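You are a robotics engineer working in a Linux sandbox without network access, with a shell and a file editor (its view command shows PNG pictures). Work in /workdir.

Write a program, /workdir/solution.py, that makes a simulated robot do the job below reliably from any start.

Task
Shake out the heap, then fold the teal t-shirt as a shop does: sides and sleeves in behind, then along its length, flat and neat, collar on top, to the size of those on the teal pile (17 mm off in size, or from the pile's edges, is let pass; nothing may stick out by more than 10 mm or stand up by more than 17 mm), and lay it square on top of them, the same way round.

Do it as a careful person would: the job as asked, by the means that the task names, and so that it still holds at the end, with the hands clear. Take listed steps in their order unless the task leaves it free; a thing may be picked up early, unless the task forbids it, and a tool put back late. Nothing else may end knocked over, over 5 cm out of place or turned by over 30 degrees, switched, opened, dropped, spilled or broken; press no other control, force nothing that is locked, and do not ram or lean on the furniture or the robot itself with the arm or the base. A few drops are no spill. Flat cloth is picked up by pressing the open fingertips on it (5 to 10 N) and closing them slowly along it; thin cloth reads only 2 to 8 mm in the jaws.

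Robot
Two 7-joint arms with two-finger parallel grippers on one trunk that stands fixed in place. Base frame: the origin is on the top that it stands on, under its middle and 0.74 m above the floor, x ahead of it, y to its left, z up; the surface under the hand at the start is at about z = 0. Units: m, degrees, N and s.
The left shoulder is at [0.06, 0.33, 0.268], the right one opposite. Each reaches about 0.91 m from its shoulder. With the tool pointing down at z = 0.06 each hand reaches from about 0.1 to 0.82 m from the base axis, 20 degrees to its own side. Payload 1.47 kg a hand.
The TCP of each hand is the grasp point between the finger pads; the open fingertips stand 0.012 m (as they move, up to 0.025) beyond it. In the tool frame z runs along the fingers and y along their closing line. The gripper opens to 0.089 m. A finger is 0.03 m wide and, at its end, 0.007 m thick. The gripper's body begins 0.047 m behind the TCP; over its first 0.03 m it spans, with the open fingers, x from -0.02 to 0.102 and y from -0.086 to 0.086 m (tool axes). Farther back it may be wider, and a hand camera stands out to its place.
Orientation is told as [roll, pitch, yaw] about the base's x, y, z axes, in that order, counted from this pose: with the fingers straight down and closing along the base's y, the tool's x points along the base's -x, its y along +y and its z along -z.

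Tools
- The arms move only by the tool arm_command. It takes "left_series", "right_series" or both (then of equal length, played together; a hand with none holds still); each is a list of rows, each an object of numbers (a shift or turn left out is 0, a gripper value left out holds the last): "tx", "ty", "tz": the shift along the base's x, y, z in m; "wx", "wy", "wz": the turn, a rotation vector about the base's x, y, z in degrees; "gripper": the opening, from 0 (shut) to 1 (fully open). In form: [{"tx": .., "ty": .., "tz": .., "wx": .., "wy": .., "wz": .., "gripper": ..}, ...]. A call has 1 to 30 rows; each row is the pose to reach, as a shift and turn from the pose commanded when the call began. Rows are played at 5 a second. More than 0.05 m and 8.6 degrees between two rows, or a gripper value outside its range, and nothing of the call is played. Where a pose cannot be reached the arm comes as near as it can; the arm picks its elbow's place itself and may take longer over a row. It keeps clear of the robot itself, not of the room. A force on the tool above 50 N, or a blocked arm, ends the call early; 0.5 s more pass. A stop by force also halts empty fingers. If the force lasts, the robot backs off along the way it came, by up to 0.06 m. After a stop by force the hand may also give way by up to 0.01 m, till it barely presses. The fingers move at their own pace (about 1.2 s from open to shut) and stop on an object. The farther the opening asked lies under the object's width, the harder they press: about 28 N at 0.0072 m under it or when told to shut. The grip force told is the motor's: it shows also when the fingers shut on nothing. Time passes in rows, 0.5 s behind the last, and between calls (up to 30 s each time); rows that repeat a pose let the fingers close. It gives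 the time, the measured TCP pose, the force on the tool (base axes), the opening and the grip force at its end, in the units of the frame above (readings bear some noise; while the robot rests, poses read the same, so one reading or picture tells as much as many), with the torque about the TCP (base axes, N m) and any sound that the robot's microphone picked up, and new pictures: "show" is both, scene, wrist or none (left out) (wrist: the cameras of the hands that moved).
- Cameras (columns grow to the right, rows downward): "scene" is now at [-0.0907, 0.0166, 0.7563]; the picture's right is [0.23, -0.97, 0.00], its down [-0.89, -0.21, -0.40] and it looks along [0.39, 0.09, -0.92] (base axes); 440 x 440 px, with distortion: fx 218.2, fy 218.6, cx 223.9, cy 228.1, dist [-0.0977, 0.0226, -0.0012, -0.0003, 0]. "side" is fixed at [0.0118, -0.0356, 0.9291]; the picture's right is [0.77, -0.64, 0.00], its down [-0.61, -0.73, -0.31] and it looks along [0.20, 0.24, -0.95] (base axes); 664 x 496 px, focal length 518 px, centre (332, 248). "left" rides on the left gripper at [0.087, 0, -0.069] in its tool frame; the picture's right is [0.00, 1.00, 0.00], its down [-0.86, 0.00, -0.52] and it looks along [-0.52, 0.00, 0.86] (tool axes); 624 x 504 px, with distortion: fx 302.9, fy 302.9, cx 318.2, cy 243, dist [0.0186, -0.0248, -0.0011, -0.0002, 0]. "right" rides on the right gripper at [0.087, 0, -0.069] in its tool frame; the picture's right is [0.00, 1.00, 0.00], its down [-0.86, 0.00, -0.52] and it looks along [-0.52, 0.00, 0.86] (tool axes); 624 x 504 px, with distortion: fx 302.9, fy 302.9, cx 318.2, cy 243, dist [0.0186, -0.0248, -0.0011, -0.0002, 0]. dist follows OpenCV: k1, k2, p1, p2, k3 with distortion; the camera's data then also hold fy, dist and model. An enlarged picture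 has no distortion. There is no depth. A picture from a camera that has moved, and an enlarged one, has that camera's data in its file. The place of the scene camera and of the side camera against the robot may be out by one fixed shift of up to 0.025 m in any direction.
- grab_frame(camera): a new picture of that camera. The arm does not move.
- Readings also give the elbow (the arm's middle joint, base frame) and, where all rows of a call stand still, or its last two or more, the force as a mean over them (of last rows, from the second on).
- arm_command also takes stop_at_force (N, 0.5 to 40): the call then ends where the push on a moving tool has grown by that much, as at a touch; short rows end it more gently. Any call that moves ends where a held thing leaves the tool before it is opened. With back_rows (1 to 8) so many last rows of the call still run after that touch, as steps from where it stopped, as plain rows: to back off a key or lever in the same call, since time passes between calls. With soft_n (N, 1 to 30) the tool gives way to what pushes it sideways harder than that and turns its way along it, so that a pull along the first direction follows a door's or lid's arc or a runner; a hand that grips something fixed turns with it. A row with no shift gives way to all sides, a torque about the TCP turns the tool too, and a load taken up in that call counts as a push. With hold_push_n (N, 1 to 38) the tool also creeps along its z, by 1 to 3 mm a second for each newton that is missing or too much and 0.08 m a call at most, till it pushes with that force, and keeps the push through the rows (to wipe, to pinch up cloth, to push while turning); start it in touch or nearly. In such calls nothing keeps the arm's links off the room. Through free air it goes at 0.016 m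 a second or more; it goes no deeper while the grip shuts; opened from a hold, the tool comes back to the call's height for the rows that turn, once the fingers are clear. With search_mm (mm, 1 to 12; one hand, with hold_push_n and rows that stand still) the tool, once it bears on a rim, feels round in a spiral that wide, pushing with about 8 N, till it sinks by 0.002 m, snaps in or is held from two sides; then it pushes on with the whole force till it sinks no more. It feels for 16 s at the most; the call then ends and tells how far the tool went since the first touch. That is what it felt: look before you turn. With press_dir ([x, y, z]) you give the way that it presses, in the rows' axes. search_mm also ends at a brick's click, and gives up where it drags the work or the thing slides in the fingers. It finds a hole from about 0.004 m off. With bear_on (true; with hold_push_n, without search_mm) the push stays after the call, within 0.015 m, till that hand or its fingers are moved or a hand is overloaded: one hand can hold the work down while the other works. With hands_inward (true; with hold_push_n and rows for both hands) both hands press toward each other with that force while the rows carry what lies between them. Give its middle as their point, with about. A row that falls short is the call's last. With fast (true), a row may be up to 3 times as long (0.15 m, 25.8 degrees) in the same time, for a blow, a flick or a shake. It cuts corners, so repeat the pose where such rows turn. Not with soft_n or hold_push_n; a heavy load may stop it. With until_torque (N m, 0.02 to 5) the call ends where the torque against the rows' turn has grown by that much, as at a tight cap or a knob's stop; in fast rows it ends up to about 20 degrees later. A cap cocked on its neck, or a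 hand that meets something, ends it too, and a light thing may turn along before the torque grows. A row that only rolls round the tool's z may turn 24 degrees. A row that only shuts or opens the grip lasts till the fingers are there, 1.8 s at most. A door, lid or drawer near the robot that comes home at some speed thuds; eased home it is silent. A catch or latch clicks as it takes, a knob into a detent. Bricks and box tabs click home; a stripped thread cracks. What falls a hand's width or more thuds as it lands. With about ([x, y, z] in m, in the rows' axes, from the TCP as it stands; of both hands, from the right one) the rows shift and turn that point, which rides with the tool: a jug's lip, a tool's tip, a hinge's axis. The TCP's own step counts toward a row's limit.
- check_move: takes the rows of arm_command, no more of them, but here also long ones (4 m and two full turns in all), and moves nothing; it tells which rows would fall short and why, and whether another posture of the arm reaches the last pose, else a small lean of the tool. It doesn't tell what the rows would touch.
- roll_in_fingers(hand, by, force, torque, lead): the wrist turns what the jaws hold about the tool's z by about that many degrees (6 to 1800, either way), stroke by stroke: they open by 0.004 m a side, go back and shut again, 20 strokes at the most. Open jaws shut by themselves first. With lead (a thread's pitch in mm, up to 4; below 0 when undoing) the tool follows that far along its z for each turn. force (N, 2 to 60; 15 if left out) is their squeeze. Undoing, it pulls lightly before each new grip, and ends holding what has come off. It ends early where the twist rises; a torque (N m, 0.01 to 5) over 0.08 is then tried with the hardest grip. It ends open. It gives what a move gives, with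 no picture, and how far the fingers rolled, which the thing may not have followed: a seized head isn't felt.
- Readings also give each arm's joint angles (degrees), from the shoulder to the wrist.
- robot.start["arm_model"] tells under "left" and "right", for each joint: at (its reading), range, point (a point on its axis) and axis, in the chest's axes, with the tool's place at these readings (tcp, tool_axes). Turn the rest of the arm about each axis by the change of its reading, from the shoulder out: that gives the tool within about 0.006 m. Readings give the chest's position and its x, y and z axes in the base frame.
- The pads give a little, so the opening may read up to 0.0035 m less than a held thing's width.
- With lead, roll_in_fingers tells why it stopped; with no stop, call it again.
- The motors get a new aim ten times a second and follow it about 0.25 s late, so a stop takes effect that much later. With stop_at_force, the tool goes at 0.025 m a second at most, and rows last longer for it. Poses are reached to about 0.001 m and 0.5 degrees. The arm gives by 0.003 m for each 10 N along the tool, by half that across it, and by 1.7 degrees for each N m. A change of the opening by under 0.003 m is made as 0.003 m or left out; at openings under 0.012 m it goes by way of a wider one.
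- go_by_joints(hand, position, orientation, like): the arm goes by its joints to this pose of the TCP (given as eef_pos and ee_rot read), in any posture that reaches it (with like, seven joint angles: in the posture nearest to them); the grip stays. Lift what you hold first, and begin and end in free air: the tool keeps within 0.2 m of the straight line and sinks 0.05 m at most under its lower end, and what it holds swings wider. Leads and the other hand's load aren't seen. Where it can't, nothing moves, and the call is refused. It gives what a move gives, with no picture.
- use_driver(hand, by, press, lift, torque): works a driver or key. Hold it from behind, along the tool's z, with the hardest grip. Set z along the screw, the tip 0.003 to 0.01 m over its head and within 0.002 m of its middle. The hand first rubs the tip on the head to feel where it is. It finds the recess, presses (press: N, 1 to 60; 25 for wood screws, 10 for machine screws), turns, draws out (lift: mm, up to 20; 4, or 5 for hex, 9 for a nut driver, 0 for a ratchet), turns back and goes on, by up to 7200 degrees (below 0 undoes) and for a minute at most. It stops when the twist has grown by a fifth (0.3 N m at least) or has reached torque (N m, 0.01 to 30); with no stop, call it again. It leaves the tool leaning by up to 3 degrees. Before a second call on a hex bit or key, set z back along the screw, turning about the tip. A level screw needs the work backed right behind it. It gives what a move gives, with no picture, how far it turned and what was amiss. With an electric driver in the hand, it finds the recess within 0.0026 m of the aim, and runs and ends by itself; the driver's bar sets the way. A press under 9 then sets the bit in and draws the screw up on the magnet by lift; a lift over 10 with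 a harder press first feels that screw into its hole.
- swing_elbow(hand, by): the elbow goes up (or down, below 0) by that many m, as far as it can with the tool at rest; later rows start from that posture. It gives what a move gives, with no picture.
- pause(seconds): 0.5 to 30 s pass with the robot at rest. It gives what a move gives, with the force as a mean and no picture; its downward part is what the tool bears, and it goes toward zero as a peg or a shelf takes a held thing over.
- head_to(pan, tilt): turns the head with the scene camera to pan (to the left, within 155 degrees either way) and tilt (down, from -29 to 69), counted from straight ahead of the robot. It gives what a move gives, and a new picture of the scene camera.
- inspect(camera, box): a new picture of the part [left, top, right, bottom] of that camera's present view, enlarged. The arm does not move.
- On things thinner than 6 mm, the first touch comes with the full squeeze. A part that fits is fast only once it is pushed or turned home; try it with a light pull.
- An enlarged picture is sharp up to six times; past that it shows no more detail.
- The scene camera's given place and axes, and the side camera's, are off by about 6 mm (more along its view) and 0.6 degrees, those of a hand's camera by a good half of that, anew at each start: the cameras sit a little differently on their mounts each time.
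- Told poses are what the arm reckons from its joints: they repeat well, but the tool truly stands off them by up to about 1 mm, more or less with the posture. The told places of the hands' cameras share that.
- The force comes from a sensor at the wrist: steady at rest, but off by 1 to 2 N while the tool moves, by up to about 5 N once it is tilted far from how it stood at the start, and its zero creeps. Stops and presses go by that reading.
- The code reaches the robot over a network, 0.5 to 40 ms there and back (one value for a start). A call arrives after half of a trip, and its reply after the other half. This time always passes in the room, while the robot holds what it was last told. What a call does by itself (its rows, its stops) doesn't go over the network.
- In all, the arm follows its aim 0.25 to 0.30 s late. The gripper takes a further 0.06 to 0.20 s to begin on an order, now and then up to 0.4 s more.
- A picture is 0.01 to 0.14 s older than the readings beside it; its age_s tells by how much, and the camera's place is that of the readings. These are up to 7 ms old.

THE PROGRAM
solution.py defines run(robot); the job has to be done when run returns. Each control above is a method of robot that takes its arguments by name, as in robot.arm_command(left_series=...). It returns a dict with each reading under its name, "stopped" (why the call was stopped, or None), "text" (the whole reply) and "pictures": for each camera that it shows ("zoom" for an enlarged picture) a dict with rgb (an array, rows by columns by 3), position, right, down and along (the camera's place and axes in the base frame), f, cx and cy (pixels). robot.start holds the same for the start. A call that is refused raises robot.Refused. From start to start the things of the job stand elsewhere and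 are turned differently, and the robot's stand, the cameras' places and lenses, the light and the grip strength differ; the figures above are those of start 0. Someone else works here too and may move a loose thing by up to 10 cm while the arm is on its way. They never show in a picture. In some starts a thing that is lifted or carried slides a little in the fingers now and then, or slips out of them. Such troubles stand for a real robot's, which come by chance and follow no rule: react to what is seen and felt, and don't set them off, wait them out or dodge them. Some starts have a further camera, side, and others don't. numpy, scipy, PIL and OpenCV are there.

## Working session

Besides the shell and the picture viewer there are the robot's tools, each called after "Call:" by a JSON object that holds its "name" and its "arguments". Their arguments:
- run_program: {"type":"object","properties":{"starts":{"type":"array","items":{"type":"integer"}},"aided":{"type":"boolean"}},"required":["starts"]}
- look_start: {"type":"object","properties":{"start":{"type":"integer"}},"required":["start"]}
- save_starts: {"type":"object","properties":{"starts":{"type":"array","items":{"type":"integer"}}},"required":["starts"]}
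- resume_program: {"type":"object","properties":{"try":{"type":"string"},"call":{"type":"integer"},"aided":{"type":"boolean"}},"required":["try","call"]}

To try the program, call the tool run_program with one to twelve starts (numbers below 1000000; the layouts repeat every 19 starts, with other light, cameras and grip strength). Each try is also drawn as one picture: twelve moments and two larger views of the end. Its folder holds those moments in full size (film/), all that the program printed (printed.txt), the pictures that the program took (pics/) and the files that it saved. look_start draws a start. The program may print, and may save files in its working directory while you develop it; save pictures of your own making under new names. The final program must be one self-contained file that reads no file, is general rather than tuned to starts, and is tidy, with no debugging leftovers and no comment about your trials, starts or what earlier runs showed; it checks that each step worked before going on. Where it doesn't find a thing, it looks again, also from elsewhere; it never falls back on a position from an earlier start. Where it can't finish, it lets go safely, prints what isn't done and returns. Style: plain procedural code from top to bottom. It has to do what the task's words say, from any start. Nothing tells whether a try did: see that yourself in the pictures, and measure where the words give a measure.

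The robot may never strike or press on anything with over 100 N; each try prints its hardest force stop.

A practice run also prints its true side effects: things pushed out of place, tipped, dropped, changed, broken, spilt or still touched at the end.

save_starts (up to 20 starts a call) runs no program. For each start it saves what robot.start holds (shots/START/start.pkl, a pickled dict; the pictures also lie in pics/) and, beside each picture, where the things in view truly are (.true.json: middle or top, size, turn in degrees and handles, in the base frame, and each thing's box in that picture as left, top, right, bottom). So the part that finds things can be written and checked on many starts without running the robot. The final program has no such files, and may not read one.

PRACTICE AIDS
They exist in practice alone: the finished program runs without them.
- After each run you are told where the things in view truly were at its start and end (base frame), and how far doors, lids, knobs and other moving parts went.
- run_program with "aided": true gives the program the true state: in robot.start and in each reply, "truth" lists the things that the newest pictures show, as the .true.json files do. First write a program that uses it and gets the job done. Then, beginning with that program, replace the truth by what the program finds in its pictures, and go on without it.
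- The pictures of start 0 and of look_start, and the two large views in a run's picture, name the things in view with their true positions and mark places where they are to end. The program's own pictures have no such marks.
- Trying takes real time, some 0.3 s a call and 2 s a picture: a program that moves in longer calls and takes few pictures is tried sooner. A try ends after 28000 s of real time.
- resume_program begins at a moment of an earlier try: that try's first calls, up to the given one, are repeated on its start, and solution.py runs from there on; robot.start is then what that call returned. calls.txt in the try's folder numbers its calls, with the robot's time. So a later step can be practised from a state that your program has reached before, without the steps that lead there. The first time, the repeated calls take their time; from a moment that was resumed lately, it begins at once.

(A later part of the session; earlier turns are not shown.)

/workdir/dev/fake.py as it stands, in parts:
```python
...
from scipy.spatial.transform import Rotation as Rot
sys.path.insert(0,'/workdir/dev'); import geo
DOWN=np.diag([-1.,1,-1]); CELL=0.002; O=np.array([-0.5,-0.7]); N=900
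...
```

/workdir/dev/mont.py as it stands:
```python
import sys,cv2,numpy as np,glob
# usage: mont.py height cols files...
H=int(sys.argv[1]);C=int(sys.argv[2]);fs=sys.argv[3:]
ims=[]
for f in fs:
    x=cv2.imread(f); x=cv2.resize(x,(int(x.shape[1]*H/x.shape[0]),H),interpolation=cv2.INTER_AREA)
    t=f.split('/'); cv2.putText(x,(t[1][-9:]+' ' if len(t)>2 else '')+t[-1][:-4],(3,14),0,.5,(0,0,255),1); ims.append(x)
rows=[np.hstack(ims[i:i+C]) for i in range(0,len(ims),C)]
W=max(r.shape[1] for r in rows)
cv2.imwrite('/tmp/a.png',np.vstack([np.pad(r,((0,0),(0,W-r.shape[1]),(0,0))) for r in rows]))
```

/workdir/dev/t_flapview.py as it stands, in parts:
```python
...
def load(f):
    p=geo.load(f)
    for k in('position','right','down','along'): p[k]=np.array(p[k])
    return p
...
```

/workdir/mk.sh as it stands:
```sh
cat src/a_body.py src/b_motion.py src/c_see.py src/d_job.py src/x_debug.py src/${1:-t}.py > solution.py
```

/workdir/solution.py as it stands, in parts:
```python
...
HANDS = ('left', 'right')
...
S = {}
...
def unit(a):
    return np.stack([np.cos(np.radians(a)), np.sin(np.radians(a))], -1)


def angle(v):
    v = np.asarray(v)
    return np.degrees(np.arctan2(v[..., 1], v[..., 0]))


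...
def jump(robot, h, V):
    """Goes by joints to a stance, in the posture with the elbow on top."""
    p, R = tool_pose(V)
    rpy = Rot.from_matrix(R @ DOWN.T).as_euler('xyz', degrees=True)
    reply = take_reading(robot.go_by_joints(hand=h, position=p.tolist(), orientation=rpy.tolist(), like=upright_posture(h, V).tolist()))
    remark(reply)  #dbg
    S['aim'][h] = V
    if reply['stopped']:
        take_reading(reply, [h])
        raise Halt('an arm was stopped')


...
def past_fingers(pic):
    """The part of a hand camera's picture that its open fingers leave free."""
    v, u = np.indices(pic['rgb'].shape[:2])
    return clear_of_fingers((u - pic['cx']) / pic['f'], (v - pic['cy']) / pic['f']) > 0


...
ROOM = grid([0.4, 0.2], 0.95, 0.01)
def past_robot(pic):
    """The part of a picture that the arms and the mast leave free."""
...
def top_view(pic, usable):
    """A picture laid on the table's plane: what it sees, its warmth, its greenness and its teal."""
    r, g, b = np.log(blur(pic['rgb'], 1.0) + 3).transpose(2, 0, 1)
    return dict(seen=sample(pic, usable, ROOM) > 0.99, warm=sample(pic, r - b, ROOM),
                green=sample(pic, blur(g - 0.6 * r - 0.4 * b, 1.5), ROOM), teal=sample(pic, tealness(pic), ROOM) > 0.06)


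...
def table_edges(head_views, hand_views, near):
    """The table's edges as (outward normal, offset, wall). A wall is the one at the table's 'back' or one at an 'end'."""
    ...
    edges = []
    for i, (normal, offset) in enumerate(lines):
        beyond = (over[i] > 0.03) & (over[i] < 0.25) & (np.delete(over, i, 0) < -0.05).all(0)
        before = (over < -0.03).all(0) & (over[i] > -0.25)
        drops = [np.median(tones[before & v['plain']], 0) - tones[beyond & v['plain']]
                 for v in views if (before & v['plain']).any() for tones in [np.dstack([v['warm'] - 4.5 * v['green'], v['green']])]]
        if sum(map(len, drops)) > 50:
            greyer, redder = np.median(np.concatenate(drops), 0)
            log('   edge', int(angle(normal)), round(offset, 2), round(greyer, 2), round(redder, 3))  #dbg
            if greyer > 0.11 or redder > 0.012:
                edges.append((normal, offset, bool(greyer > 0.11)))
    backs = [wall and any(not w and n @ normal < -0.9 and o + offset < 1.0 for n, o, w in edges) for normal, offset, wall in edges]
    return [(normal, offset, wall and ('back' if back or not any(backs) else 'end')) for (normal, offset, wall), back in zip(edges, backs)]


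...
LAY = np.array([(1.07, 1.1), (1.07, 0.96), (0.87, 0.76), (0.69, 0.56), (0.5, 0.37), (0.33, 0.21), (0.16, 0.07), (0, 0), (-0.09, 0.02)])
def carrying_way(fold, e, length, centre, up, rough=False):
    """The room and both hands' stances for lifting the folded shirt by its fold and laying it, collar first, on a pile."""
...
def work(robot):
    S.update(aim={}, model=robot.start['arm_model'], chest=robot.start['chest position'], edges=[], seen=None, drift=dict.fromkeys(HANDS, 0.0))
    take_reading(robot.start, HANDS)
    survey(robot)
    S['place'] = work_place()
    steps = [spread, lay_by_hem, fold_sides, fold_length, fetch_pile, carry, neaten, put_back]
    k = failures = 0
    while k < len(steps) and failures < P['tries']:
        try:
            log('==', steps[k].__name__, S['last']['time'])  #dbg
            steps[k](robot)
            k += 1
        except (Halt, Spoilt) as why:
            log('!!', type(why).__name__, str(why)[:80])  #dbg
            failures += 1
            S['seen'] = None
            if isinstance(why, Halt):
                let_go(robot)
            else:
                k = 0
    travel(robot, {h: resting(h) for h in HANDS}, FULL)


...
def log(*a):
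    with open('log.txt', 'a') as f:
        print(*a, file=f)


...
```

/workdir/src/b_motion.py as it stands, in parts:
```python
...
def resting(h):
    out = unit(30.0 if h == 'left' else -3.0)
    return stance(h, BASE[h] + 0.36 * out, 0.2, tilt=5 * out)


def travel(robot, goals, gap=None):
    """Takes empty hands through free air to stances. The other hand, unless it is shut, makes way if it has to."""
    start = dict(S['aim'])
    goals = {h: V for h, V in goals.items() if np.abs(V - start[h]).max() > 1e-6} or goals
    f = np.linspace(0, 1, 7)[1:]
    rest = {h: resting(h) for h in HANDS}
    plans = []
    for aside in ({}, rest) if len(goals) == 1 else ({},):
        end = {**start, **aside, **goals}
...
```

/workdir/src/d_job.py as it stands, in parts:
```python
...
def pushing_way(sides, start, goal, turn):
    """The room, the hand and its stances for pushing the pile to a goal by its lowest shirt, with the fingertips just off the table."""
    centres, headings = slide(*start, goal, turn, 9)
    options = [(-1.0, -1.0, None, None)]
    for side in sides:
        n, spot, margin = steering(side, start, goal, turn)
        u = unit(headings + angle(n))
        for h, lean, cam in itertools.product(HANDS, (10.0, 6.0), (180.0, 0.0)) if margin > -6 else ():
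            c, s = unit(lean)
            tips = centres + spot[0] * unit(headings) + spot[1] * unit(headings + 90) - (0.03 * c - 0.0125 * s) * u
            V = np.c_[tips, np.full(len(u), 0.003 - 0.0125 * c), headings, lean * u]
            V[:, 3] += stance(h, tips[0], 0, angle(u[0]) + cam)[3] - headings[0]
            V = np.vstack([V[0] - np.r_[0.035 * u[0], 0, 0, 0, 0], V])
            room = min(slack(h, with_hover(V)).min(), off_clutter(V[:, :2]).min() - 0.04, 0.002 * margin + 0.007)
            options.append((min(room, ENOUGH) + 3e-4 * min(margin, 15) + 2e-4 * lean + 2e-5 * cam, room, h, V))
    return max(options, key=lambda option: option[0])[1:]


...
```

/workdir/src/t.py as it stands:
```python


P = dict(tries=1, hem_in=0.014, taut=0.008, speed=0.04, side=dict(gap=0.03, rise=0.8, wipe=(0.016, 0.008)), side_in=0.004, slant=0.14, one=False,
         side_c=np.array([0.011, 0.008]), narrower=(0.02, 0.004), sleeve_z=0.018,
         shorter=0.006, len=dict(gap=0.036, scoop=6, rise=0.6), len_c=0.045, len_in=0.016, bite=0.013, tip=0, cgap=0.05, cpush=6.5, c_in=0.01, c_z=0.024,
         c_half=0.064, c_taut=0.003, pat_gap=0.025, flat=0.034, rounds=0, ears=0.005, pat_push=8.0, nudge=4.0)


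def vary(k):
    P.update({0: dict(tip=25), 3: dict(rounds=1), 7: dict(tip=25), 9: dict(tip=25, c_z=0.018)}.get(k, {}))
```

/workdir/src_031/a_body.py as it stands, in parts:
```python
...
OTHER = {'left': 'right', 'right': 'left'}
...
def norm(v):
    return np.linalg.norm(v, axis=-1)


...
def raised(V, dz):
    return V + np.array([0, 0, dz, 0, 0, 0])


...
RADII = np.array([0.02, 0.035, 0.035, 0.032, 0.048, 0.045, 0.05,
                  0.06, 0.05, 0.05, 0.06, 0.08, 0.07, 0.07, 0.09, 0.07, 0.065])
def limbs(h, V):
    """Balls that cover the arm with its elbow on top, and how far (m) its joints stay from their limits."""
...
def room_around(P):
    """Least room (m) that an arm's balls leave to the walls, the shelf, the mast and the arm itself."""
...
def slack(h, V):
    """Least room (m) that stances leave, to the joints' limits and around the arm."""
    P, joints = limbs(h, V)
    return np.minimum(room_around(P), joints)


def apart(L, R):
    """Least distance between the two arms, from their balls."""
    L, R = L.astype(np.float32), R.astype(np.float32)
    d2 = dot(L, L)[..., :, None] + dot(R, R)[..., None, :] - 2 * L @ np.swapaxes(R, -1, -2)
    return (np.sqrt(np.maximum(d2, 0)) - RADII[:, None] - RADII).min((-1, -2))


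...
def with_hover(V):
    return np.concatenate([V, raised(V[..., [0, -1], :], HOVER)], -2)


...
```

```bash
cd /workdir && (for a in "1 1" "2 -1" "7 1"; do echo "--- $a"; python3 dev/fake.py $a | cut -c1-200 | grep -E "Error|File|ROOM|tight|!!|work place|room|^draw|^carry|^push|end t|cpu"; done > /tmp/o1 &
for a in "3 1" "9 -1" "4 -1"; do echo "--- $a"; python3 dev/fake.py $a | cut -c1-200 | grep -E "Error|File|ROOM|tight|!!|work place|room|^draw|^carry|^push|end t|cpu"; done > /tmp/o2; wait); cat /tmp/o1 /tmp/o2 | cut -c1-130
```

```text
--- 1 1
work place [0.5  0.27] -10 -0.129
both ends: room 0.017 {'left': [0.38, 0.32, 0.0, -20.62, 0.0, 0.0], 'right': [0.58, 0.25, 0.0, 39.8, 23.05, 19.2]}
hem room 0.025 {'left': [0.371, 0.434, 0.002, 79.888, 0.0, 0.0], 'right': [0.322, 0.159, 0.002, 79.888, 0.0, 0.0]}
turn over: room 0.004 {'left': ([0.635, 0.446, 0.001, -10.296, 19.678, -3.575], [0.597, 0.235, 0.026, -10.296, 9.839, -1.787]), 'r
   travel room 0.004 2
turn over: room 0.025 {'left': ([0.567, 0.06, 0.001, -10.296, 0.0, 0.0], [0.605, 0.274, 0.026, -10.296, 0.0, 0.0]), 'right': ([0.2
turn over: room 0.025 {'left': ([0.304, 0.387, 0.001, 79.748, 0.565, -30.589], [0.677, 0.32, 0.016, 79.748, -5.339, -29.521]), 'ri
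carry 0.008 {'left': ([0.489, 0.339, 0.001, 79.748, -7.119, -39.361], [0.408, -0.005, 0.065, 65.16, -44.028, -23.697]), 'right': (
end t 218.0 | l [0.377, 0.513, 0.225] F0.0 gap 0.089 q[-26, -23, -3, 141, -1, 56, 1] | r [0.425, -0.349, 0.225] F0.0 gap 0.089 q[-
 calls 108 cpu 9.548386563
--- 2 -1
work place [0.45 0.22] -10 -0.119
both ends: room 0.013 {'right': [0.38, 0.32, 0.0, 9.56, 19.72, 3.32], 'left': [0.59, 0.24, 0.0, -20.03, 0.0, 0.0]}
      tight 28.8 [array([ 0.07 , -0.003]), array([ 0.07 , -0.003])]
      ROOM [0.027 0.025 0.   ] 28.8 ['work', 'lay', 'spread', 'hold_up', 'glide']
change hands: room 0.016 ('left', 'right') {'left': [0.58, 0.21, 0.01, -13.11, 0.0, -0.0], 'right': [0.2, 0.11, 0.01, 72.92, 0.0, 
both ends: room 0.025 {'right': [0.58, 0.21, 0.0, 14.17, 19.39, 4.9], 'left': [0.2, 0.11, 0.0, 14.05, -19.4, -4.85]}
      tight 76.8 [array([0.029, 0.002]), array([0.152, 0.047])]
      ROOM [0.001 0.043 0.227] 76.80000000000003 ['run', 'work', 'lay', 'spread', 'glide']
hem room 0.025 {'left': [0.321, 0.384, 0.002, 79.888, -3.511, -19.689], 'right': [0.272, 0.109, 0.002, 79.888, 0.0, 0.0]}
turn over: room 0.025 {'left': ([0.585, 0.396, 0.001, -10.307, 0.0, -0.0], [0.547, 0.185, 0.026, -10.307, 0.0, 0.0]), 'right': ([0
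turn over: room 0.025 {'left': ([0.517, 0.01, 0.001, -10.307, 0.0, 0.0], [0.556, 0.224, 0.026, -10.307, 0.0, 0.0]), 'right': ([0.2
turn over: room 0.023 {'left': ([0.254, 0.337, 0.001, 79.745, -1.217, -40.429], [0.627, 0.27, 0.016, 79.745, -7.121, -39.361]), 'r
push left 0.015 [0.262 0.004] 10 [0.175, -0.209, -0.009, -119.859, 2.987, 5.203] 171.5
   travel room -0.034 3
!! Halt there is no free way
end t 181.0 | l [0.377, 0.513, 0.225] F0.0 gap 0.089 q[-15, -24, -13, 141, -6, 57, 5] | r [0.425, -0.349, 0.225] F0.0 gap 0.089 q[
 calls 85 cpu 7.820378785
--- 7 1
work place [0.45 0.22] -10 -0.119
both ends: room 0.014 {'left': [0.38, 0.32, 0.0, -20.62, 0.0, 0.0], 'right': [0.58, 0.25, 0.0, 39.8, 23.05, 19.2]}
      tight 27.3 [array([0.025, 0.001]), array([0.025, 0.001])]
      ROOM [0.025 0.031 0.001] 27.3 ['work', 'lay', 'spread', 'hold_up', 'glide']
      tight 36.5 [array([ 0.039, -0.001]), array([0.157, 0.102])]
      ROOM [0.001 0.089 0.285] 36.50000000000001 ['run', 'work', 'lay', 'spread', 'glide']
hem room 0.025 {'left': [0.321, 0.384, 0.002, 79.888, -3.511, -19.689], 'right': [0.272, 0.109, 0.002, 79.888, 0.0, 0.0]}
turn over: room 0.025 {'left': ([0.585, 0.396, 0.001, -10.307, 0.0, -0.0], [0.547, 0.184, 0.026, -10.307, 0.0, 0.0]), 'right': ([0
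turn over: room 0.025 {'left': ([0.517, 0.01, 0.001, -10.307, 0.0, 0.0], [0.556, 0.224, 0.026, -10.307, 0.0, 0.0]), 'right': ([0.2
turn over: room 0.023 {'left': ([0.254, 0.337, 0.001, 79.765, -1.203, -40.43], [0.626, 0.27, 0.016, 79.765, -7.108, -39.363]), 'ri
push left 0.014 [0.278 0.028] 0 [0.165, -0.201, -0.009, -113.926, 2.433, 5.484] 136.5
   travel room -0.032 3
!! Halt there is no free way
end t 142.5 | l [0.377, 0.513, 0.225] F0.0 gap 0.089 q[-17, -24, -11, 141, -5, 57, 4] | r [0.425, -0.349, 0.225] F0.0 gap 0.089 q[
 calls 68 cpu 7.5596665089999995
--- 3 1
work place [0.39 0.  ] -180 -0.096
both ends: room -0.027 {'left': [0.07, -0.01, 0.0, 37.62, -31.68, -24.42], 'right': [0.25, 0.13, 0.0, 36.71, -16.03, -11.95]}
draw left [0.473 0.296] 0.025 3
change hands: room 0.016 ('left', 'right') {'left': [0.59, 0.0, 0.01, -31.91, 0.0, -0.0], 'right': [0.19, 0.0, 0.01, 68.5, 0.0, 0.
both ends: room 0.025 {'right': [0.59, 0.0, 0.0, -0.0, 0.0, 0.0], 'left': [0.19, 0.0, 0.0, 0.0, 0.0, 0.0]}
hem room 0.025 {'left': [0.545, 0.14, 0.002, -89.64, 0.0, 0.0], 'right': [0.546, -0.138, 0.002, 90.36, 0.0, 0.0]}
turn over: room 0.025 {'left': ([0.289, -0.197, 0.001, 0.466, 0.0, 0.0], [0.287, 0.011, 0.026, 0.466, 0.0, 0.0]), 'right': ([0.591
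turn over: room 0.024 {'right': ([0.288, 0.198, 0.001, 0.466, 0.0, 0.0], [0.29, -0.034, 0.026, 0.466, 0.0, 0.0]), 'left': ([0.587,
turn over: room 0.01 {'right': ([0.604, -0.081, 0.001, -89.505, -6.0, -0.052], [0.224, -0.084, 0.016, -89.505, 0.0, 0.0]), 'left':
push left 0.007 [0.389 0.308] -40 [-0.008, 0.595, -0.009, 131.118, 6.576, -7.534] 176.4
carry 0.025 {'left': ([0.412, 0.059, 0.001, 90.495, 0.216, -24.999], [0.322, 0.435, 0.065, 55.267, -14.244, -20.545]), 'right': ([
push left 0.01 [0.109 0.528] 30 [0.491, 0.203, -0.009, -34.733, -8.218, 5.698] 250.1
push left 0.01 [0.089 0.508] 0 [0.219, 0.594, -0.009, 35.331, -8.158, -5.783] 268.0
end t 278.8 | l [0.377, 0.513, 0.225] F0.0 gap 0.089 q[-40, -24, 9, 141, 4, 57, -3] | r [0.425, -0.349, 0.225] F0.0 gap 0.089 q[6,
 calls 138 cpu 11.608408287
--- 9 -1
work place [0.39 0.  ] -180 -0.096
both ends: room -0.029 {'right': [0.07, -0.01, 0.0, 37.81, -31.6, -24.52], 'left': [0.24, 0.13, 0.0, 38.28, -7.85, -6.19]}
draw left [0.466 0.301] 0.025 3
hem room 0.025 {'left': [0.545, 0.14, 0.002, -89.64, 0.0, 0.0], 'right': [0.546, -0.138, 0.002, 90.36, 0.0, 0.0]}
turn over: room 0.025 {'left': ([0.289, -0.197, 0.001, 0.466, 0.0, 0.0], [0.287, 0.011, 0.026, 0.466, 0.0, 0.0]), 'right': ([0.591
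turn over: room 0.024 {'right': ([0.288, 0.198, 0.001, 0.466, 0.0, 0.0], [0.29, -0.033, 0.026, 0.466, 0.0, 0.0]), 'left': ([0.587,
turn over: room 0.011 {'right': ([0.604, -0.081, 0.001, -89.566, -6.0, -0.045], [0.226, -0.084, 0.016, -89.566, 0.0, 0.0]), 'left'
push left 0.009 [0.485 0.318] -40 [0.021, 0.579, -0.009, 154.959, 9.06, -4.233] 146.2
carry 0.006 {'left': ([0.413, 0.059, 0.001, 89.934, -0.006, -5.0], [0.373, 0.408, 0.059, 79.099, 23.603, -9.638]), 'right': ([0.41
push left 0.023 [0.145 0.538] 30 [0.571, 0.22, -0.009, -55.901, -5.606, 8.281] 220.0
end t 236.6 | l [0.377, 0.513, 0.225] F0.0 gap 0.089 q[-24, -23, -4, 141, -2, 56, 2] | r [0.425, -0.349, 0.225] F0.0 gap 0.089 q[-
 calls 117 cpu 12.192519223000001
--- 4 -1
work place [0.5  0.27] -10 -0.129
both ends: room 0.019 {'left': [0.38, 0.32, 0.0, -20.31, 0.0, 0.0], 'right': [0.58, 0.24, 0.0, 38.31, 23.54, 18.6]}
change hands: room 0.016 ('left', 'right') {'left': [0.6, 0.26, 0.01, -7.4, 0.0, -0.0], 'right': [0.28, 0.16, 0.01, 66.1, 0.0, 0.0
both ends: room 0.025 {'right': [0.6, 0.26, 0.0, 17.11, 38.23, 11.77], 'left': [0.28, 0.16, 0.0, 17.11, -9.56, -2.94]}
hem room 0.025 {'left': [0.371, 0.434, 0.002, 79.888, 0.0, 0.0], 'right': [0.322, 0.159, 0.002, 79.888, 0.0, 0.0]}
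turn over: room 0.004 {'left': ([0.635, 0.446, 0.001, -10.296, 19.678, -3.575], [0.597, 0.235, 0.026, -10.296, 9.839, -1.787]), 'r
   travel room 0.004 2
turn over: room 0.025 {'left': ([0.567, 0.06, 0.001, -10.296, 0.0, 0.0], [0.605, 0.274, 0.026, -10.296, 0.0, 0.0]), 'right': ([0.2
turn over: room 0.025 {'left': ([0.304, 0.387, 0.001, 79.767, 0.575, -30.589], [0.676, 0.32, 0.016, 79.767, -5.329, -29.523]), 'ri
carry 0.007 {'left': ([0.488, 0.339, 0.001, 79.767, -7.106, -39.364], [0.417, -0.041, 0.065, 56.103, -47.209, -16.47]), 'right': (
      tight 181.2 [array([0.02, 0.01]), array([0.025, 0.001])]
end t 234.3 | l [0.377, 0.513, 0.225] F0.0 gap 0.089 q[-16, -24, -12, 141, -6, 57, 5] | r [0.425, -0.349, 0.225] F0.0 gap 0.089 q[
 calls 112 cpu 11.24790488
```

```bash
cd /workdir && python3 - <<'EOF'
def sub(path, old, new, count=1):
    s=open(path).read()
    assert s.count(old)>=1, (path, old[:60])
    open(path,'w').write(s.replace(old,new,count))
B='src/b_motion.py'; D='src/d_job.py'
sub(B,'''def travel(robot''','''def slack_alone(h, V):
    """Least room (m) that stances leave while the other arm rests."""
    P, joints = limbs(h, V)
    return np.minimum.reduce([room_around(P), joints, apart(P, limbs(OTHER[h], resting(OTHER[h]))[0])])


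def travel(robot''')
sub(D,"room = min(slack(h, with_hover(V)).min(), off_clutter","room = min(slack_alone(h, np.vstack([V, raised(V[[0, -1]], 0.11)])).min(), off_clutter")
sub('src/t.py',"7: dict(tip=25), ","")
EOF
sh mk.sh; (for a in "2 1" "7 1" "8 1"; do echo "--- $a"; python3 dev/fake.py $a | cut -c1-200 | grep -E "Error|File|ROOM|tight|!!|travel room|^carry|^push|end t|cpu"; done > /tmp/o1 &
for a in "5 -1" "16 -1" "12 -1"; do echo "--- $a"; python3 dev/fake.py $a | cut -c1-200 | grep -E "Error|File|ROOM|tight|!!|travel room|^carry|^push|end t|cpu"; done > /tmp/o2; wait); cat /tmp/o1 /tmp/o2 | cut -c1-150
```

```text
--- 2 1
      tight 28.8 [array([ 0.07 , -0.003]), array([ 0.07 , -0.003])]
      ROOM [0.027 0.025 0.   ] 28.8 ['work', 'lay', 'spread', 'hold_up', 'glide']
      tight 38.6 [array([0.039, 0.002]), array([0.151, 0.066])]
      ROOM [0.001 0.074 0.227] 38.600000000000016 ['run', 'work', 'lay', 'spread', 'glide']
carry -0.011 {'left': ([0.439, 0.289, 0.001, 79.745, -5.341, -29.521], [0.367, -0.103, 0.065, 60.111, -27.955, -18.535]), 'right': ([0.416, 0.163, 0.0
   travel room -0.011 2
!! Halt there is no free way
end t 159.6 | l [0.377, 0.513, 0.225] F0.0 gap 0.089 q[-16, -24, -11, 141, -6, 57, 5] | r [0.425, -0.349, 0.225] F0.0 gap 0.089 q[-32, -26, 26, 141, 1
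 calls 76 cpu 9.410692777000001
--- 7 1
      tight 27.3 [array([0.025, 0.001]), array([0.025, 0.001])]
      ROOM [0.025 0.031 0.001] 27.3 ['work', 'lay', 'spread', 'hold_up', 'glide']
      tight 36.5 [array([ 0.039, -0.001]), array([0.157, 0.102])]
      ROOM [0.001 0.089 0.285] 36.50000000000001 ['run', 'work', 'lay', 'spread', 'glide']
carry -0.013 {'left': ([0.439, 0.29, 0.001, 79.765, -4.442, -24.602], [0.364, -0.084, 0.065, 66.1, -37.556, -10.702]), 'right': ([0.416, 0.164, 0.001,
   travel room -0.012 2
!! Halt there is no free way
end t 147.7 | l [0.377, 0.513, 0.225] F0.0 gap 0.089 q[13, -31, -39, 140, -22, 60, 18] | r [0.425, -0.349, 0.225] F0.0 gap 0.089 q[-29, -26, 23, 141, 
 calls 71 cpu 9.034060103
--- 8 1
      tight 39.2 [array([ 0.04, -0.  ]), array([0.185, 0.111])]
      ROOM [0.003 0.062 0.246] 39.20000000000001 ['run', 'work', 'lay', 'spread', 'glide']
carry 0.014 {'left': ([0.461, 0.31, 0.001, 69.824, -13.796, -37.545], [0.382, -0.115, 0.065, 31.056, -42.005, -7.785]), 'right': ([0.417, 0.19, 0.001,
      tight 190.2 [array([0.015, 0.001]), array([0.032, 0.032])]
end t 245.2 | l [0.377, 0.513, 0.225] F0.0 gap 0.089 q[-13, -24, -15, 141, -7, 57, 6] | r [0.425, -0.349, 0.225] F0.0 gap 0.089 q[3, -23, -6, 141, -3,
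 calls 120 cpu 10.038678843000001
--- 5 -1
push left 0.009 [0.38 0.4 ] -10 [0.031, 0.615, -0.009, 126.009, 5.879, -8.089] 155.2
carry 0.013 {'left': ([0.413, 0.059, 0.001, 89.936, 0.0, 0.0], [0.276, 0.499, 0.065, 74.101, 0.0, 0.0]), 'right': ([0.413, -0.069, 0.001, 89.936, 0.03
push left 0.017 [0.12 0.52] 10 [0.511, 0.337, -0.009, -15.899, -9.617, 2.739] 233.2
end t 250.6 | l [0.377, 0.513, 0.225] F0.0 gap 0.089 q[-38, -24, 7, 141, 3, 57, -3] | r [0.425, -0.349, 0.225] F0.0 gap 0.089 q[5, -24, -7, 141, -3, 5
 calls 124 cpu 11.983308531
--- 16 -1
push left 0.003 [0.382 0.372] -60 [-0.028, 0.546, -0.009, 167.047, 9.746, -2.241] 142.9
      ROOM [0.002 0.051 0.473] 146.70000000000005 ['fetch_pile', 'drag', 'push_pile', 'past_slips', 'glide']
carry 0.021 {'left': ([0.412, 0.059, 0.001, 90.372, 0.13, -20.0], [0.277, 0.469, 0.065, 75.167, -5.12, -19.333]), 'right': ([0.413, -0.069, 0.001, 90.
push left 0.021 [0.102 0.532] 50 [0.462, 0.268, -0.009, -59.833, -5.025, 8.646] 220.2
end t 238.7 | l [0.377, 0.513, 0.225] F0.0 gap 0.089 q[-31, -23, 1, 141, 0, 56, 0] | r [0.425, -0.349, 0.225] F0.0 gap 0.089 q[4, -23, -7, 141, -3, 56
 calls 116 cpu 11.264289217
--- 12 -1
push left 0.012 [0.414 0.39 ] -30 [0.03, 0.608, -0.009, 136.102, 7.206, -6.934] 147.3
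carry 0.019 {'left': ([0.411, 0.059, 0.001, 90.434, 0.076, -10.0], [0.321, 0.499, 0.065, 68.213, -3.712, -9.286]), 'right': ([0.412, -0.069, 0.001, 90
push left 0.017 [0.134 0.53 ] 20 [0.539, 0.316, -0.009, -21.787, -9.286, 3.712] 224.0
end t 244.1 | l [0.377, 0.513, 0.225] F0.0 gap 0.089 q[-38, -24, 7, 141, 3, 56, -3] | r [0.425, -0.349, 0.225] F0.0 gap 0.089 q[5, -23, -7, 141, -3, 5
 calls 118 cpu 10.758881991
```

```bash
cd /workdir && cat dev/e5.py | head -50; cat > /tmp/c1.py <<'EOF'
import os; os.chdir('/tmp')
exec(open('/workdir/solution.py').read())
S['edges']=[(unit(a),o,w) for a,o,w in((45,1.05,'end'),(135,.41,'back'),(-135,.35,'end'),(-45,.4,False))]
S['sign']=1; S['clutter']=np.ones(ROOM.shape[:2])
import pickle,json,glob
for k in (1,2,4,7,8):
    for f in glob.glob(f'/workdir/shots/{k}/pics/*.true.json'):
        d=json.load(open(f)); d=d if isinstance(d,list) else d['things']
        for t in d:
            if t['name'].startswith('folded') and t['centre'][2]>.02: pile=t
    S['pile']=dict(centre=np.array(pile['centre'][:2]),up=unit(pile['yaw']+90),length=.229,width=.189,top=.036)
    c,e={1:([.5,.27],-10),4:([.5,.27],-10),2:([.45,.22],-10),7:([.45,.22],-10),8:([.45,.24],-20)}[k]; e=unit(e); fold=np.array(c)-.01*e
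    out=[]
    for half in(.064,.072):
      for tow in (.07,.0):
        P['c_half']=half; LAY[:4,0]=np.array([1,1,.8,.62])+tow
        room,ways=carrying_way(fold,e,.22,S['pile']['centre'],S['pile']['up'])
        L,R=(limbs(h,ways[h]) for h in HANDS)
        parts=np.array([room_around(L[0]),L[1],room_around(R[0]),R[1],apart(L[0],R[0])])
        out.append((round(room,3),)+tuple(int(x) for x in np.unravel_index(parts.argmin(),parts.shape)))
    print(k,pile['centre'],pile['yaw']+90,out)
EOF
python3 /tmp/c1.py
```

```text
import numpy as np, pickle, sys, time
g={}; exec(open('/workdir/solution.py').read(),g); globals().update(g); g['log']=lambda *a:0
np.set_printoptions(precision=3,suppress=True)
EA=[(unit(a),o,w) for a,o,w in ((0.,.72,'back'),(180.,.08,False),(-90.,.46,'end'))]
EB=[(unit(a),o,w) for a,o,w in ((45,1.05,'end'),(135,.41,'back'),(-135,.35,'end'),(-45,.4,False))]
PILES={0:((.129,.545),-15),3:((.089,.508),-5),9:((.147,.539),19),10:((.14,.526),-6),11:((.098,.528),-27),12:((.135,.53),0),14:((.134,.551),-4),15:((.132,.504),6),16:((.104,.534),31),5:((.044,.517),0),6:((.094,.557),-8),13:((.097,.555),16),17:((.198,.565),2),18:((.119,.527),-28),
 1:((.264,-.012),154),2:((.222,-.096),149),4:((.273,-.025),145),7:((.219,-.092),155),8:((.258,-.039),120)}
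def setup(k):
    c,a=PILES[k]; A=c[1]>.3
    S['edges']=EA if A else EB; S['sign']=-1 if A else 1
    S['pile']=dict(centre=np.array(c),up=unit(float(a)),length=.229,width=.189,top=.04)
    S['clutter']=norm(ROOM-[.28,.79])-.08 if A else np.ones(ROOM.shape[:2])
    return (np.array([.41,0]),unit(180.)) if A else (np.array([.49,.272]),unit(-10.))
if __name__=='__main__':
  for k in map(int,sys.argv[1:]):
    fold,e=setup(k); t=time.time(); c,a=S['pile']['centre'],angle(S['pile']['up'])
    goal,turn=landing(fold,e,.228)
    r0=carrying_way(fold,e,.228,c,unit(a))[0]; r=carrying_way(fold,e,.228,goal,unit(a+turn))[0]
    f=pushing_way(SIDES,(c,a),goal,turn); b=pushing_way(LADEN_SIDES,(goal,a+turn),c,-turn)
    print(k,'home room %.3f'%r0,goal,turn,'carry %.3f'%r,'fwd %.3f %s'%f[:2],None if f[2] is None else f[2][1],'back %.3f %s'%b[:2],'margins',[round(float(steering(s,(c,a),goal,turn)[2])) for s in SIDES],max((round(float(steering(s,(goal,a+turn),c,-turn)[2])),s) for s in LADEN_SIDES),'%.1fs'%(time.time()-t))
1 [0.264, -0.012, 0.031] 154.0 [(np.float64(0.007), 3, 2), (np.float64(0.007), 3, 2), (np.float64(0.007), 2, 6), (np.float64(0.009), 2, 6)]
2 [0.222, -0.096, 0.031] 149.0 [(np.float64(-0.009), 4, 0), (np.float64(-0.008), 4, 0), (np.float64(-0.014), 2, 8), (np.float64(-0.013), 4, 0)]
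4 [0.273, -0.025, 0.031] 145.0 [(np.float64(0.007), 3, 2), (np.float64(0.007), 3, 2), (np.float64(0.01), 2, 6), (np.float64(0.007), 2, 6)]
7 [0.219, -0.092, 0.031] 155.0 [(np.float64(-0.011), 2, 6), (np.float64(-0.011), 4, 0), (np.float64(-0.014), 2, 8), (np.float64(-0.013), 4, 0)]
8 [0.258, -0.039, 0.031] 120.0 [(np.float64(0.009), 4, 0), (np.float64(0.009), 2, 9), (np.float64(0.022), 4, 14), (np.float64(0.018), 4, 14)]
```

```bash
cd /workdir && cat >> /tmp/c1.py <<'EOF'
np.set_printoptions(precision=3,suppress=True,linewidth=200)
P['c_half']=.068; LAY[:4,0]=np.array([1,1,.8,.62])+.07
S['pile'].update(centre=np.array([.219,-.092]),up=unit(155.)); e=unit(-10.); fold=np.array([.45,.22])-.01*e
room,ways=carrying_way(fold,e,.22,S['pile']['centre'],S['pile']['up'])
for h in HANDS: print(h); print(ways[h][[0,3,5,6,7,8,9,10,12,14]])
L,R=(limbs(h,ways[h]) for h in HANDS)
print(np.array([room_around(L[0]),L[1],room_around(R[0]),R[1],apart(L[0],R[0])]))
Pq=R[0][7]
print(Pq); print((np.hypot(Pq[..., 0] - np.clip(Pq[..., 0], -0.08, np.where(Pq[..., 2] < 0.2, 0.05, 0.0)), Pq[..., 1]) - 0.035-RADII)); print([(o+.01-Pq[:,:2]@n-RADII).min() for n,o,w in S['edges']])
print(norm(Pq[:7, None, :] - Pq[None, 14:, :]) - RADII[:7, None] - RADII[14:])
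EOF
python3 /tmp/c1.py | tail -62
```

```text
1 [0.264, -0.012, 0.031] 154.0 [(np.float64(0.007), 3, 2), (np.float64(0.007), 3, 2), (np.float64(0.007), 2, 6), (np.float64(0.009), 2, 6)]
2 [0.222, -0.096, 0.031] 149.0 [(np.float64(-0.009), 4, 0), (np.float64(-0.008), 4, 0), (np.float64(-0.014), 2, 8), (np.float64(-0.013), 4, 0)]
4 [0.273, -0.025, 0.031] 145.0 [(np.float64(0.007), 3, 2), (np.float64(0.007), 3, 2), (np.float64(0.01), 2, 6), (np.float64(0.007), 2, 6)]
7 [0.219, -0.092, 0.031] 155.0 [(np.float64(-0.011), 2, 6), (np.float64(-0.011), 4, 0), (np.float64(-0.014), 2, 8), (np.float64(-0.013), 4, 0)]
8 [0.258, -0.039, 0.031] 120.0 [(np.float64(0.009), 4, 0), (np.float64(0.009), 2, 9), (np.float64(0.022), 4, 14), (np.float64(0.018), 4, 14)]
left
[[  0.462   0.287   0.001  80.     -3.473 -19.696]
 [  0.423   0.259   0.21   78.2    -5.721 -18.817]
 [  0.245   0.116   0.287  70.1   -15.78  -14.622]
 [  0.133   0.026   0.286  65.    -22.047 -11.787]
 [  0.133   0.026   0.257  65.    -22.047 -11.787]
 [  0.171   0.009   0.216  65.    -22.047 -11.787]
 [  0.206  -0.007   0.175  65.    -22.047 -11.787]
 [  0.242  -0.024   0.136  65.    -22.047 -11.787]
 [  0.306  -0.054   0.074  65.    -22.047 -11.787]
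 [  0.354  -0.077   0.064  65.    -22.047 -11.787]]
right
[[  0.438   0.153   0.001  80.     -4.341 -24.62 ]
 [  0.394   0.12    0.21   78.2    -6.744 -23.711]
 [  0.197  -0.017   0.287  70.1   -17.482 -19.323]
 [  0.073  -0.102   0.286  65.    -24.16  -16.318]
 [  0.073  -0.102   0.257  65.    -24.16  -16.318]
 [  0.111  -0.12    0.216  65.    -24.16  -16.318]
 [  0.146  -0.136   0.175  65.    -24.16  -16.318]
 [  0.182  -0.153   0.136  65.    -24.16  -16.318]
 [  0.246  -0.183   0.074  65.    -24.16  -16.318]
 [  0.294  -0.205   0.064  65.    -24.16  -16.318]]
[[ 0.063  0.074  0.056  0.046  0.031  0.019  0.032  0.034  0.046  0.055  0.057  0.077  0.11   0.12   0.124]
 [ 0.073  0.089  0.12   0.111  0.096  0.074  0.051  0.053  0.062  0.069  0.076  0.081  0.084  0.086  0.085]
 [ 0.054  0.098  0.121  0.116  0.13   0.11  -0.01  -0.01  -0.01   0.003  0.028  0.06   0.095  0.112  0.116]
 [ 0.01   0.011  0.004  0.019  0.067  0.148  0.087  0.087  0.087  0.09   0.083  0.081  0.085  0.093  0.101]
 [-0.012 -0.005 -0.005 -0.004 -0.006 -0.007 -0.008 -0.008 -0.008 -0.008 -0.008 -0.008 -0.008 -0.008 -0.008]]
[[ 0.072 -0.105  0.286]
 [ 0.126 -0.105  0.33 ]
 [ 0.067 -0.073  0.347]
 [ 0.133 -0.011  0.321]
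 [ 0.117 -0.075  0.382]
 [ 0.143 -0.057  0.439]
 [ 0.169 -0.04   0.496]
 [ 0.15  -0.104  0.533]
 [ 0.118 -0.184  0.556]
 [ 0.086 -0.265  0.579]
 [ 0.054 -0.346  0.602]
 [ 0.02  -0.43   0.546]
 [ 0.033 -0.398  0.457]
 [ 0.046 -0.366  0.368]
 [ 0.06  -0.33   0.268]
 [ 0.06  -0.33   0.158]
 [ 0.06  -0.33   0.058]]
[0.073 0.094 0.029 0.066 0.056 0.074 0.089 0.087 0.134 0.194 0.255 0.315 0.294 0.264 0.21  0.225 0.23 ]
[np.float64(0.918528731454489), np.float64(0.4835179622782241), np.float64(-0.009522107214415862), np.float64(0.011537509417215278)]
[[0.116 0.169 0.236]
 [0.118 0.186 0.259]
 [0.144 0.215 0.287]
 [0.209 0.263 0.322]
 [0.147 0.226 0.303]
 [0.197 0.285 0.366]
 [0.245 0.339 0.422]]
```

```bash
cd /workdir && ls runs/031_start21 runs/031_start21/film; grep -h "edge" runs/0{24,26,31}_start{1,2,4,7,8,20,21}/log.txt 2>/dev/null | sort | uniq | head -30; python3 dev/mont.py 440 4 runs/031_start21/pics/000_scene.png runs/031_start21/pics/002_scene.png runs/031_start21/film/$(ls runs/031_start21/film | head -1) runs/031_start21/pics/000_side.png
```

```text
runs/031_start21:
calls.txt
film
film.png
log.txt
m01_search.png
m02_rpile.png
m03_heap.png
pics
printed.txt
solution.py

runs/031_start21/film:
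00_0s.png
01_2s.png
02_4s.png
03_4s.png
04_12s.png
05_18s.png
06_26s.png
07_33s.png
08_39s.png
09_39s.png
10_47s.png
11_49s.png
   edge -135 0.32 0.33 0.018
   edge -135 0.35 0.25 0.029
   edge -135 0.35 0.31 0.022
   edge -135 0.35 0.31 0.023
   edge -135 0.36 0.26 0.021
   edge -45 0.4 -0.07 0.027
   edge -45 0.4 -0.08 0.031
   edge -45 0.4 -0.14 0.022
   edge -45 0.4 -0.18 0.024
   edge 135 0.4 0.31 0.012
   edge 135 0.41 0.25 0.019
   edge 135 0.41 0.28 0.012
   edge 135 0.44 0.27 0.014
   edge 45 1.05 0.3 0.021
   edge 45 1.05 0.3 0.022
   edge 45 1.05 0.31 0.012
   edge 45 1.07 0.19 0.008
   edge 45 1.07 0.31 0.018
```

View /tmp/a.png

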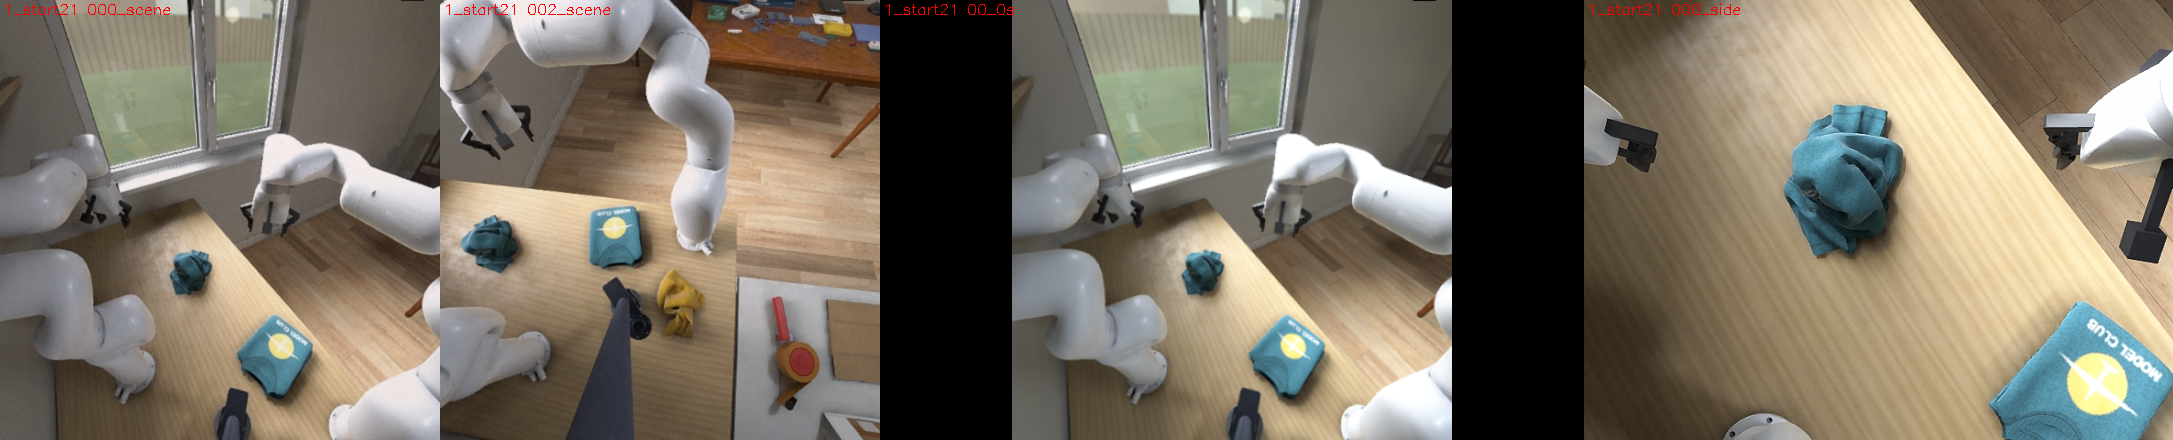

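```bash
cd /workdir && cat > /tmp/w1.py <<'EOF'
import sys,glob,re,pickle,numpy as np,cv2,os
sys.path.insert(0,'/workdir/dev'); import geo
src=open('/workdir/solution.py').read().replace("log('   edge', int(angle(normal)), round(offset, 2), round(greyer, 2), round(redder, 3))","OUT.append((int(angle(normal)), round(offset, 2), [np.round(np.percentile(np.concatenate(drops)[:,0],[10,20,30,50]),2).tolist()],sum(map(len,drops))))")
exec(src); os.chdir('/tmp')
def ld(f):
    p=geo.load(f)
    for n in('position','right','down','along'): p[n]=np.array(p[n])
    return p
done=set()
for d in sorted(glob.glob('/workdir/runs/0[123]*_start*'))[::-1]:
    k=int(d.split('start')[1])
    if k in done or not os.path.exists(d+'/pics/002_scene.png') or not os.path.exists(d+'/pics/001_scene.png'): continue
    st=pickle.load(open(f'/workdir/shots/{k%19}/start.pkl','rb'))
    if k>18: continue
    done.add(k); OUT=[]
    S.update(model=st['arm_model'],chest=st['chest position'],last=st)
    heads=[top_view(p,past_robot(p)) for p in (ld(d+'/pics/%03d_scene.png'%i) for i in range(3))]
    hands=[top_view(p,past_robot(p)&past_fingers(p)) for p in (ld(d+f'/pics/000_{h}.png') for h in HANDS)]
    table_edges(heads,hands,np.array([.25,.1]))
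    print(k,*OUT,sep='  ')
EOF
python3 /tmp/w1.py | sed 's/np.float64//g'
```

```text
3  (0, (0.72), [[0.2, 0.25, 0.28, 0.29]], 5375)  (90, (0.94), [[-0.31, -0.18, -0.06, 0.02]], 1925)  (180, (0.09), [[-0.22, -0.17, -0.14, -0.09]], 6986)  (-90, (0.47), [[0.2, 0.22, 0.24, 0.27]], 816)
18  (0, (0.72), [[0.23, 0.25, 0.26, 0.28]], 3394)  (90, (0.43), [[-0.1, -0.08, -0.07, -0.04]], 2356)  (-179, (0.11), [[-0.19, -0.16, -0.13, -0.08]], 4266)  (-89, (0.45), [[0.21, 0.26, 0.3, 0.35]], 1129)
16  (0, (0.73), [[0.19, 0.22, 0.25, 0.3]], 3858)  (90, (0.42), [[-0.04, -0.03, -0.02, 0.0]], 1819)  (-179, (0.07), [[-0.17, -0.14, -0.1, -0.04]], 5025)  (-89, (0.47), [[0.17, 0.2, 0.22, 0.28]], 838)
11  (0, (0.73), [[0.27, 0.27, 0.28, 0.3]], 3220)  (90, (0.43), [[-0.0, 0.01, 0.01, 0.02]], 1952)  (-179, (0.09), [[-0.15, -0.11, -0.08, -0.03]], 3925)  (-89, (0.47), [[0.27, 0.27, 0.28, 0.3]], 503)
5  (0, (0.73), [[0.26, 0.27, 0.28, 0.29]], 2997)  (90, (0.42), [[-0.0, 0.01, 0.01, 0.03]], 1684)  (180, (0.07), [[-0.11, -0.08, -0.05, 0.02]], 4064)  (-90, (0.46), [[0.17, 0.2, 0.23, 0.3]], 510)
17  (0, (0.72), [[0.24, 0.25, 0.26, 0.28]], 4166)  (90, (0.48), [[0.01, 0.01, 0.02, 0.03]], 2197)  (180, (0.09), [[-0.14, -0.1, -0.06, -0.0]], 5005)  (-90, (0.47), [[0.32, 0.35, 0.37, 0.4]], 996)
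7  (45, (1.07), [[0.25, 0.27, 0.3, 0.32]], 2149)  (135, (0.45), [[0.23, 0.24, 0.25, 0.26]], 2415)  (-134, (0.35), [[-0.15, -0.11, -0.08, 0.09]], 932)  (-44, (0.39), [[-0.12, -0.07, -0.03, 0.03]], 6216)
0  (0, (0.72), [[0.13, 0.18, 0.21, 0.25]], 5383)  (90, (0.97), [[0.01, 0.03, 0.05, 0.36]], 161)  (180, (0.1), [[-0.18, -0.15, -0.13, -0.09]], 6582)  (-90, (0.45), [[0.31, 0.33, 0.34, 0.39]], 901)
2  (45, (1.07), [[0.26, 0.28, 0.29, 0.31]], 1641)  (135, (0.41), [[0.25, 0.26, 0.27, 0.28]], 3346)  (-135, (0.35), [[-0.17, -0.12, -0.1, 0.25]], 993)  (-45, (0.4), [[-0.29, -0.19, -0.14, -0.07]], 5530)
1  (45, (1.05), [[0.27, 0.28, 0.28, 0.3]], 477)  (135, (0.4), [[0.27, 0.29, 0.3, 0.31]], 3430)  (-135, (0.35), [[-0.13, -0.1, -0.04, 0.31]], 957)  (-45, (0.4), [[-0.2, -0.16, -0.13, -0.08]], 5656)
6  (0, (0.71), [[0.15, 0.18, 0.23, 0.39]], 4284)  (89, (0.41), [[0.01, 0.01, 0.02, 0.03]], 2571)  (179, (0.08), [[-0.04, -0.02, 0.01, 0.07]], 4921)  (-90, (0.47), [[0.23, 0.26, 0.28, 0.37]], 834)
10  (0, (0.71), [[0.24, 0.26, 0.28, 0.3]], 5438)  (90, (0.95), [[-0.02, -0.0, 0.01, 0.04]], 1532)  (180, (0.11), [[-0.14, -0.1, -0.07, -0.04]], 5573)  (-90, (0.46), [[0.24, 0.25, 0.26, 0.27]], 676)
9  (0, (0.74), [[0.2, 0.24, 0.26, 0.28]], 5521)  (90, (0.4), [[-0.01, -0.0, 0.01, 0.02]], 2187)  (-179, (0.07), [[-0.21, -0.17, -0.12, -0.02]], 4777)  (-89, (0.46), [[0.2, 0.22, 0.24, 0.28]], 795)
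13  (0, (0.73), [[0.21, 0.25, 0.27, 0.29]], 5366)  (90, (0.93), [[0.35, 0.36, 0.36, 0.37]], 345)  (-179, (0.08), [[-0.18, -0.13, -0.09, -0.03]], 6098)  (-89, (0.48), [[0.16, 0.18, 0.2, 0.26]], 814)
12  (0, (0.73), [[0.28, 0.29, 0.3, 0.3]], 4821)  (90, (0.49), [[-0.01, 0.0, 0.01, 0.02]], 2076)  (180, (0.08), [[-0.12, -0.08, -0.06, -0.01]], 5146)  (-90, (0.46), [[0.33, 0.35, 0.37, 0.39]], 831)
```

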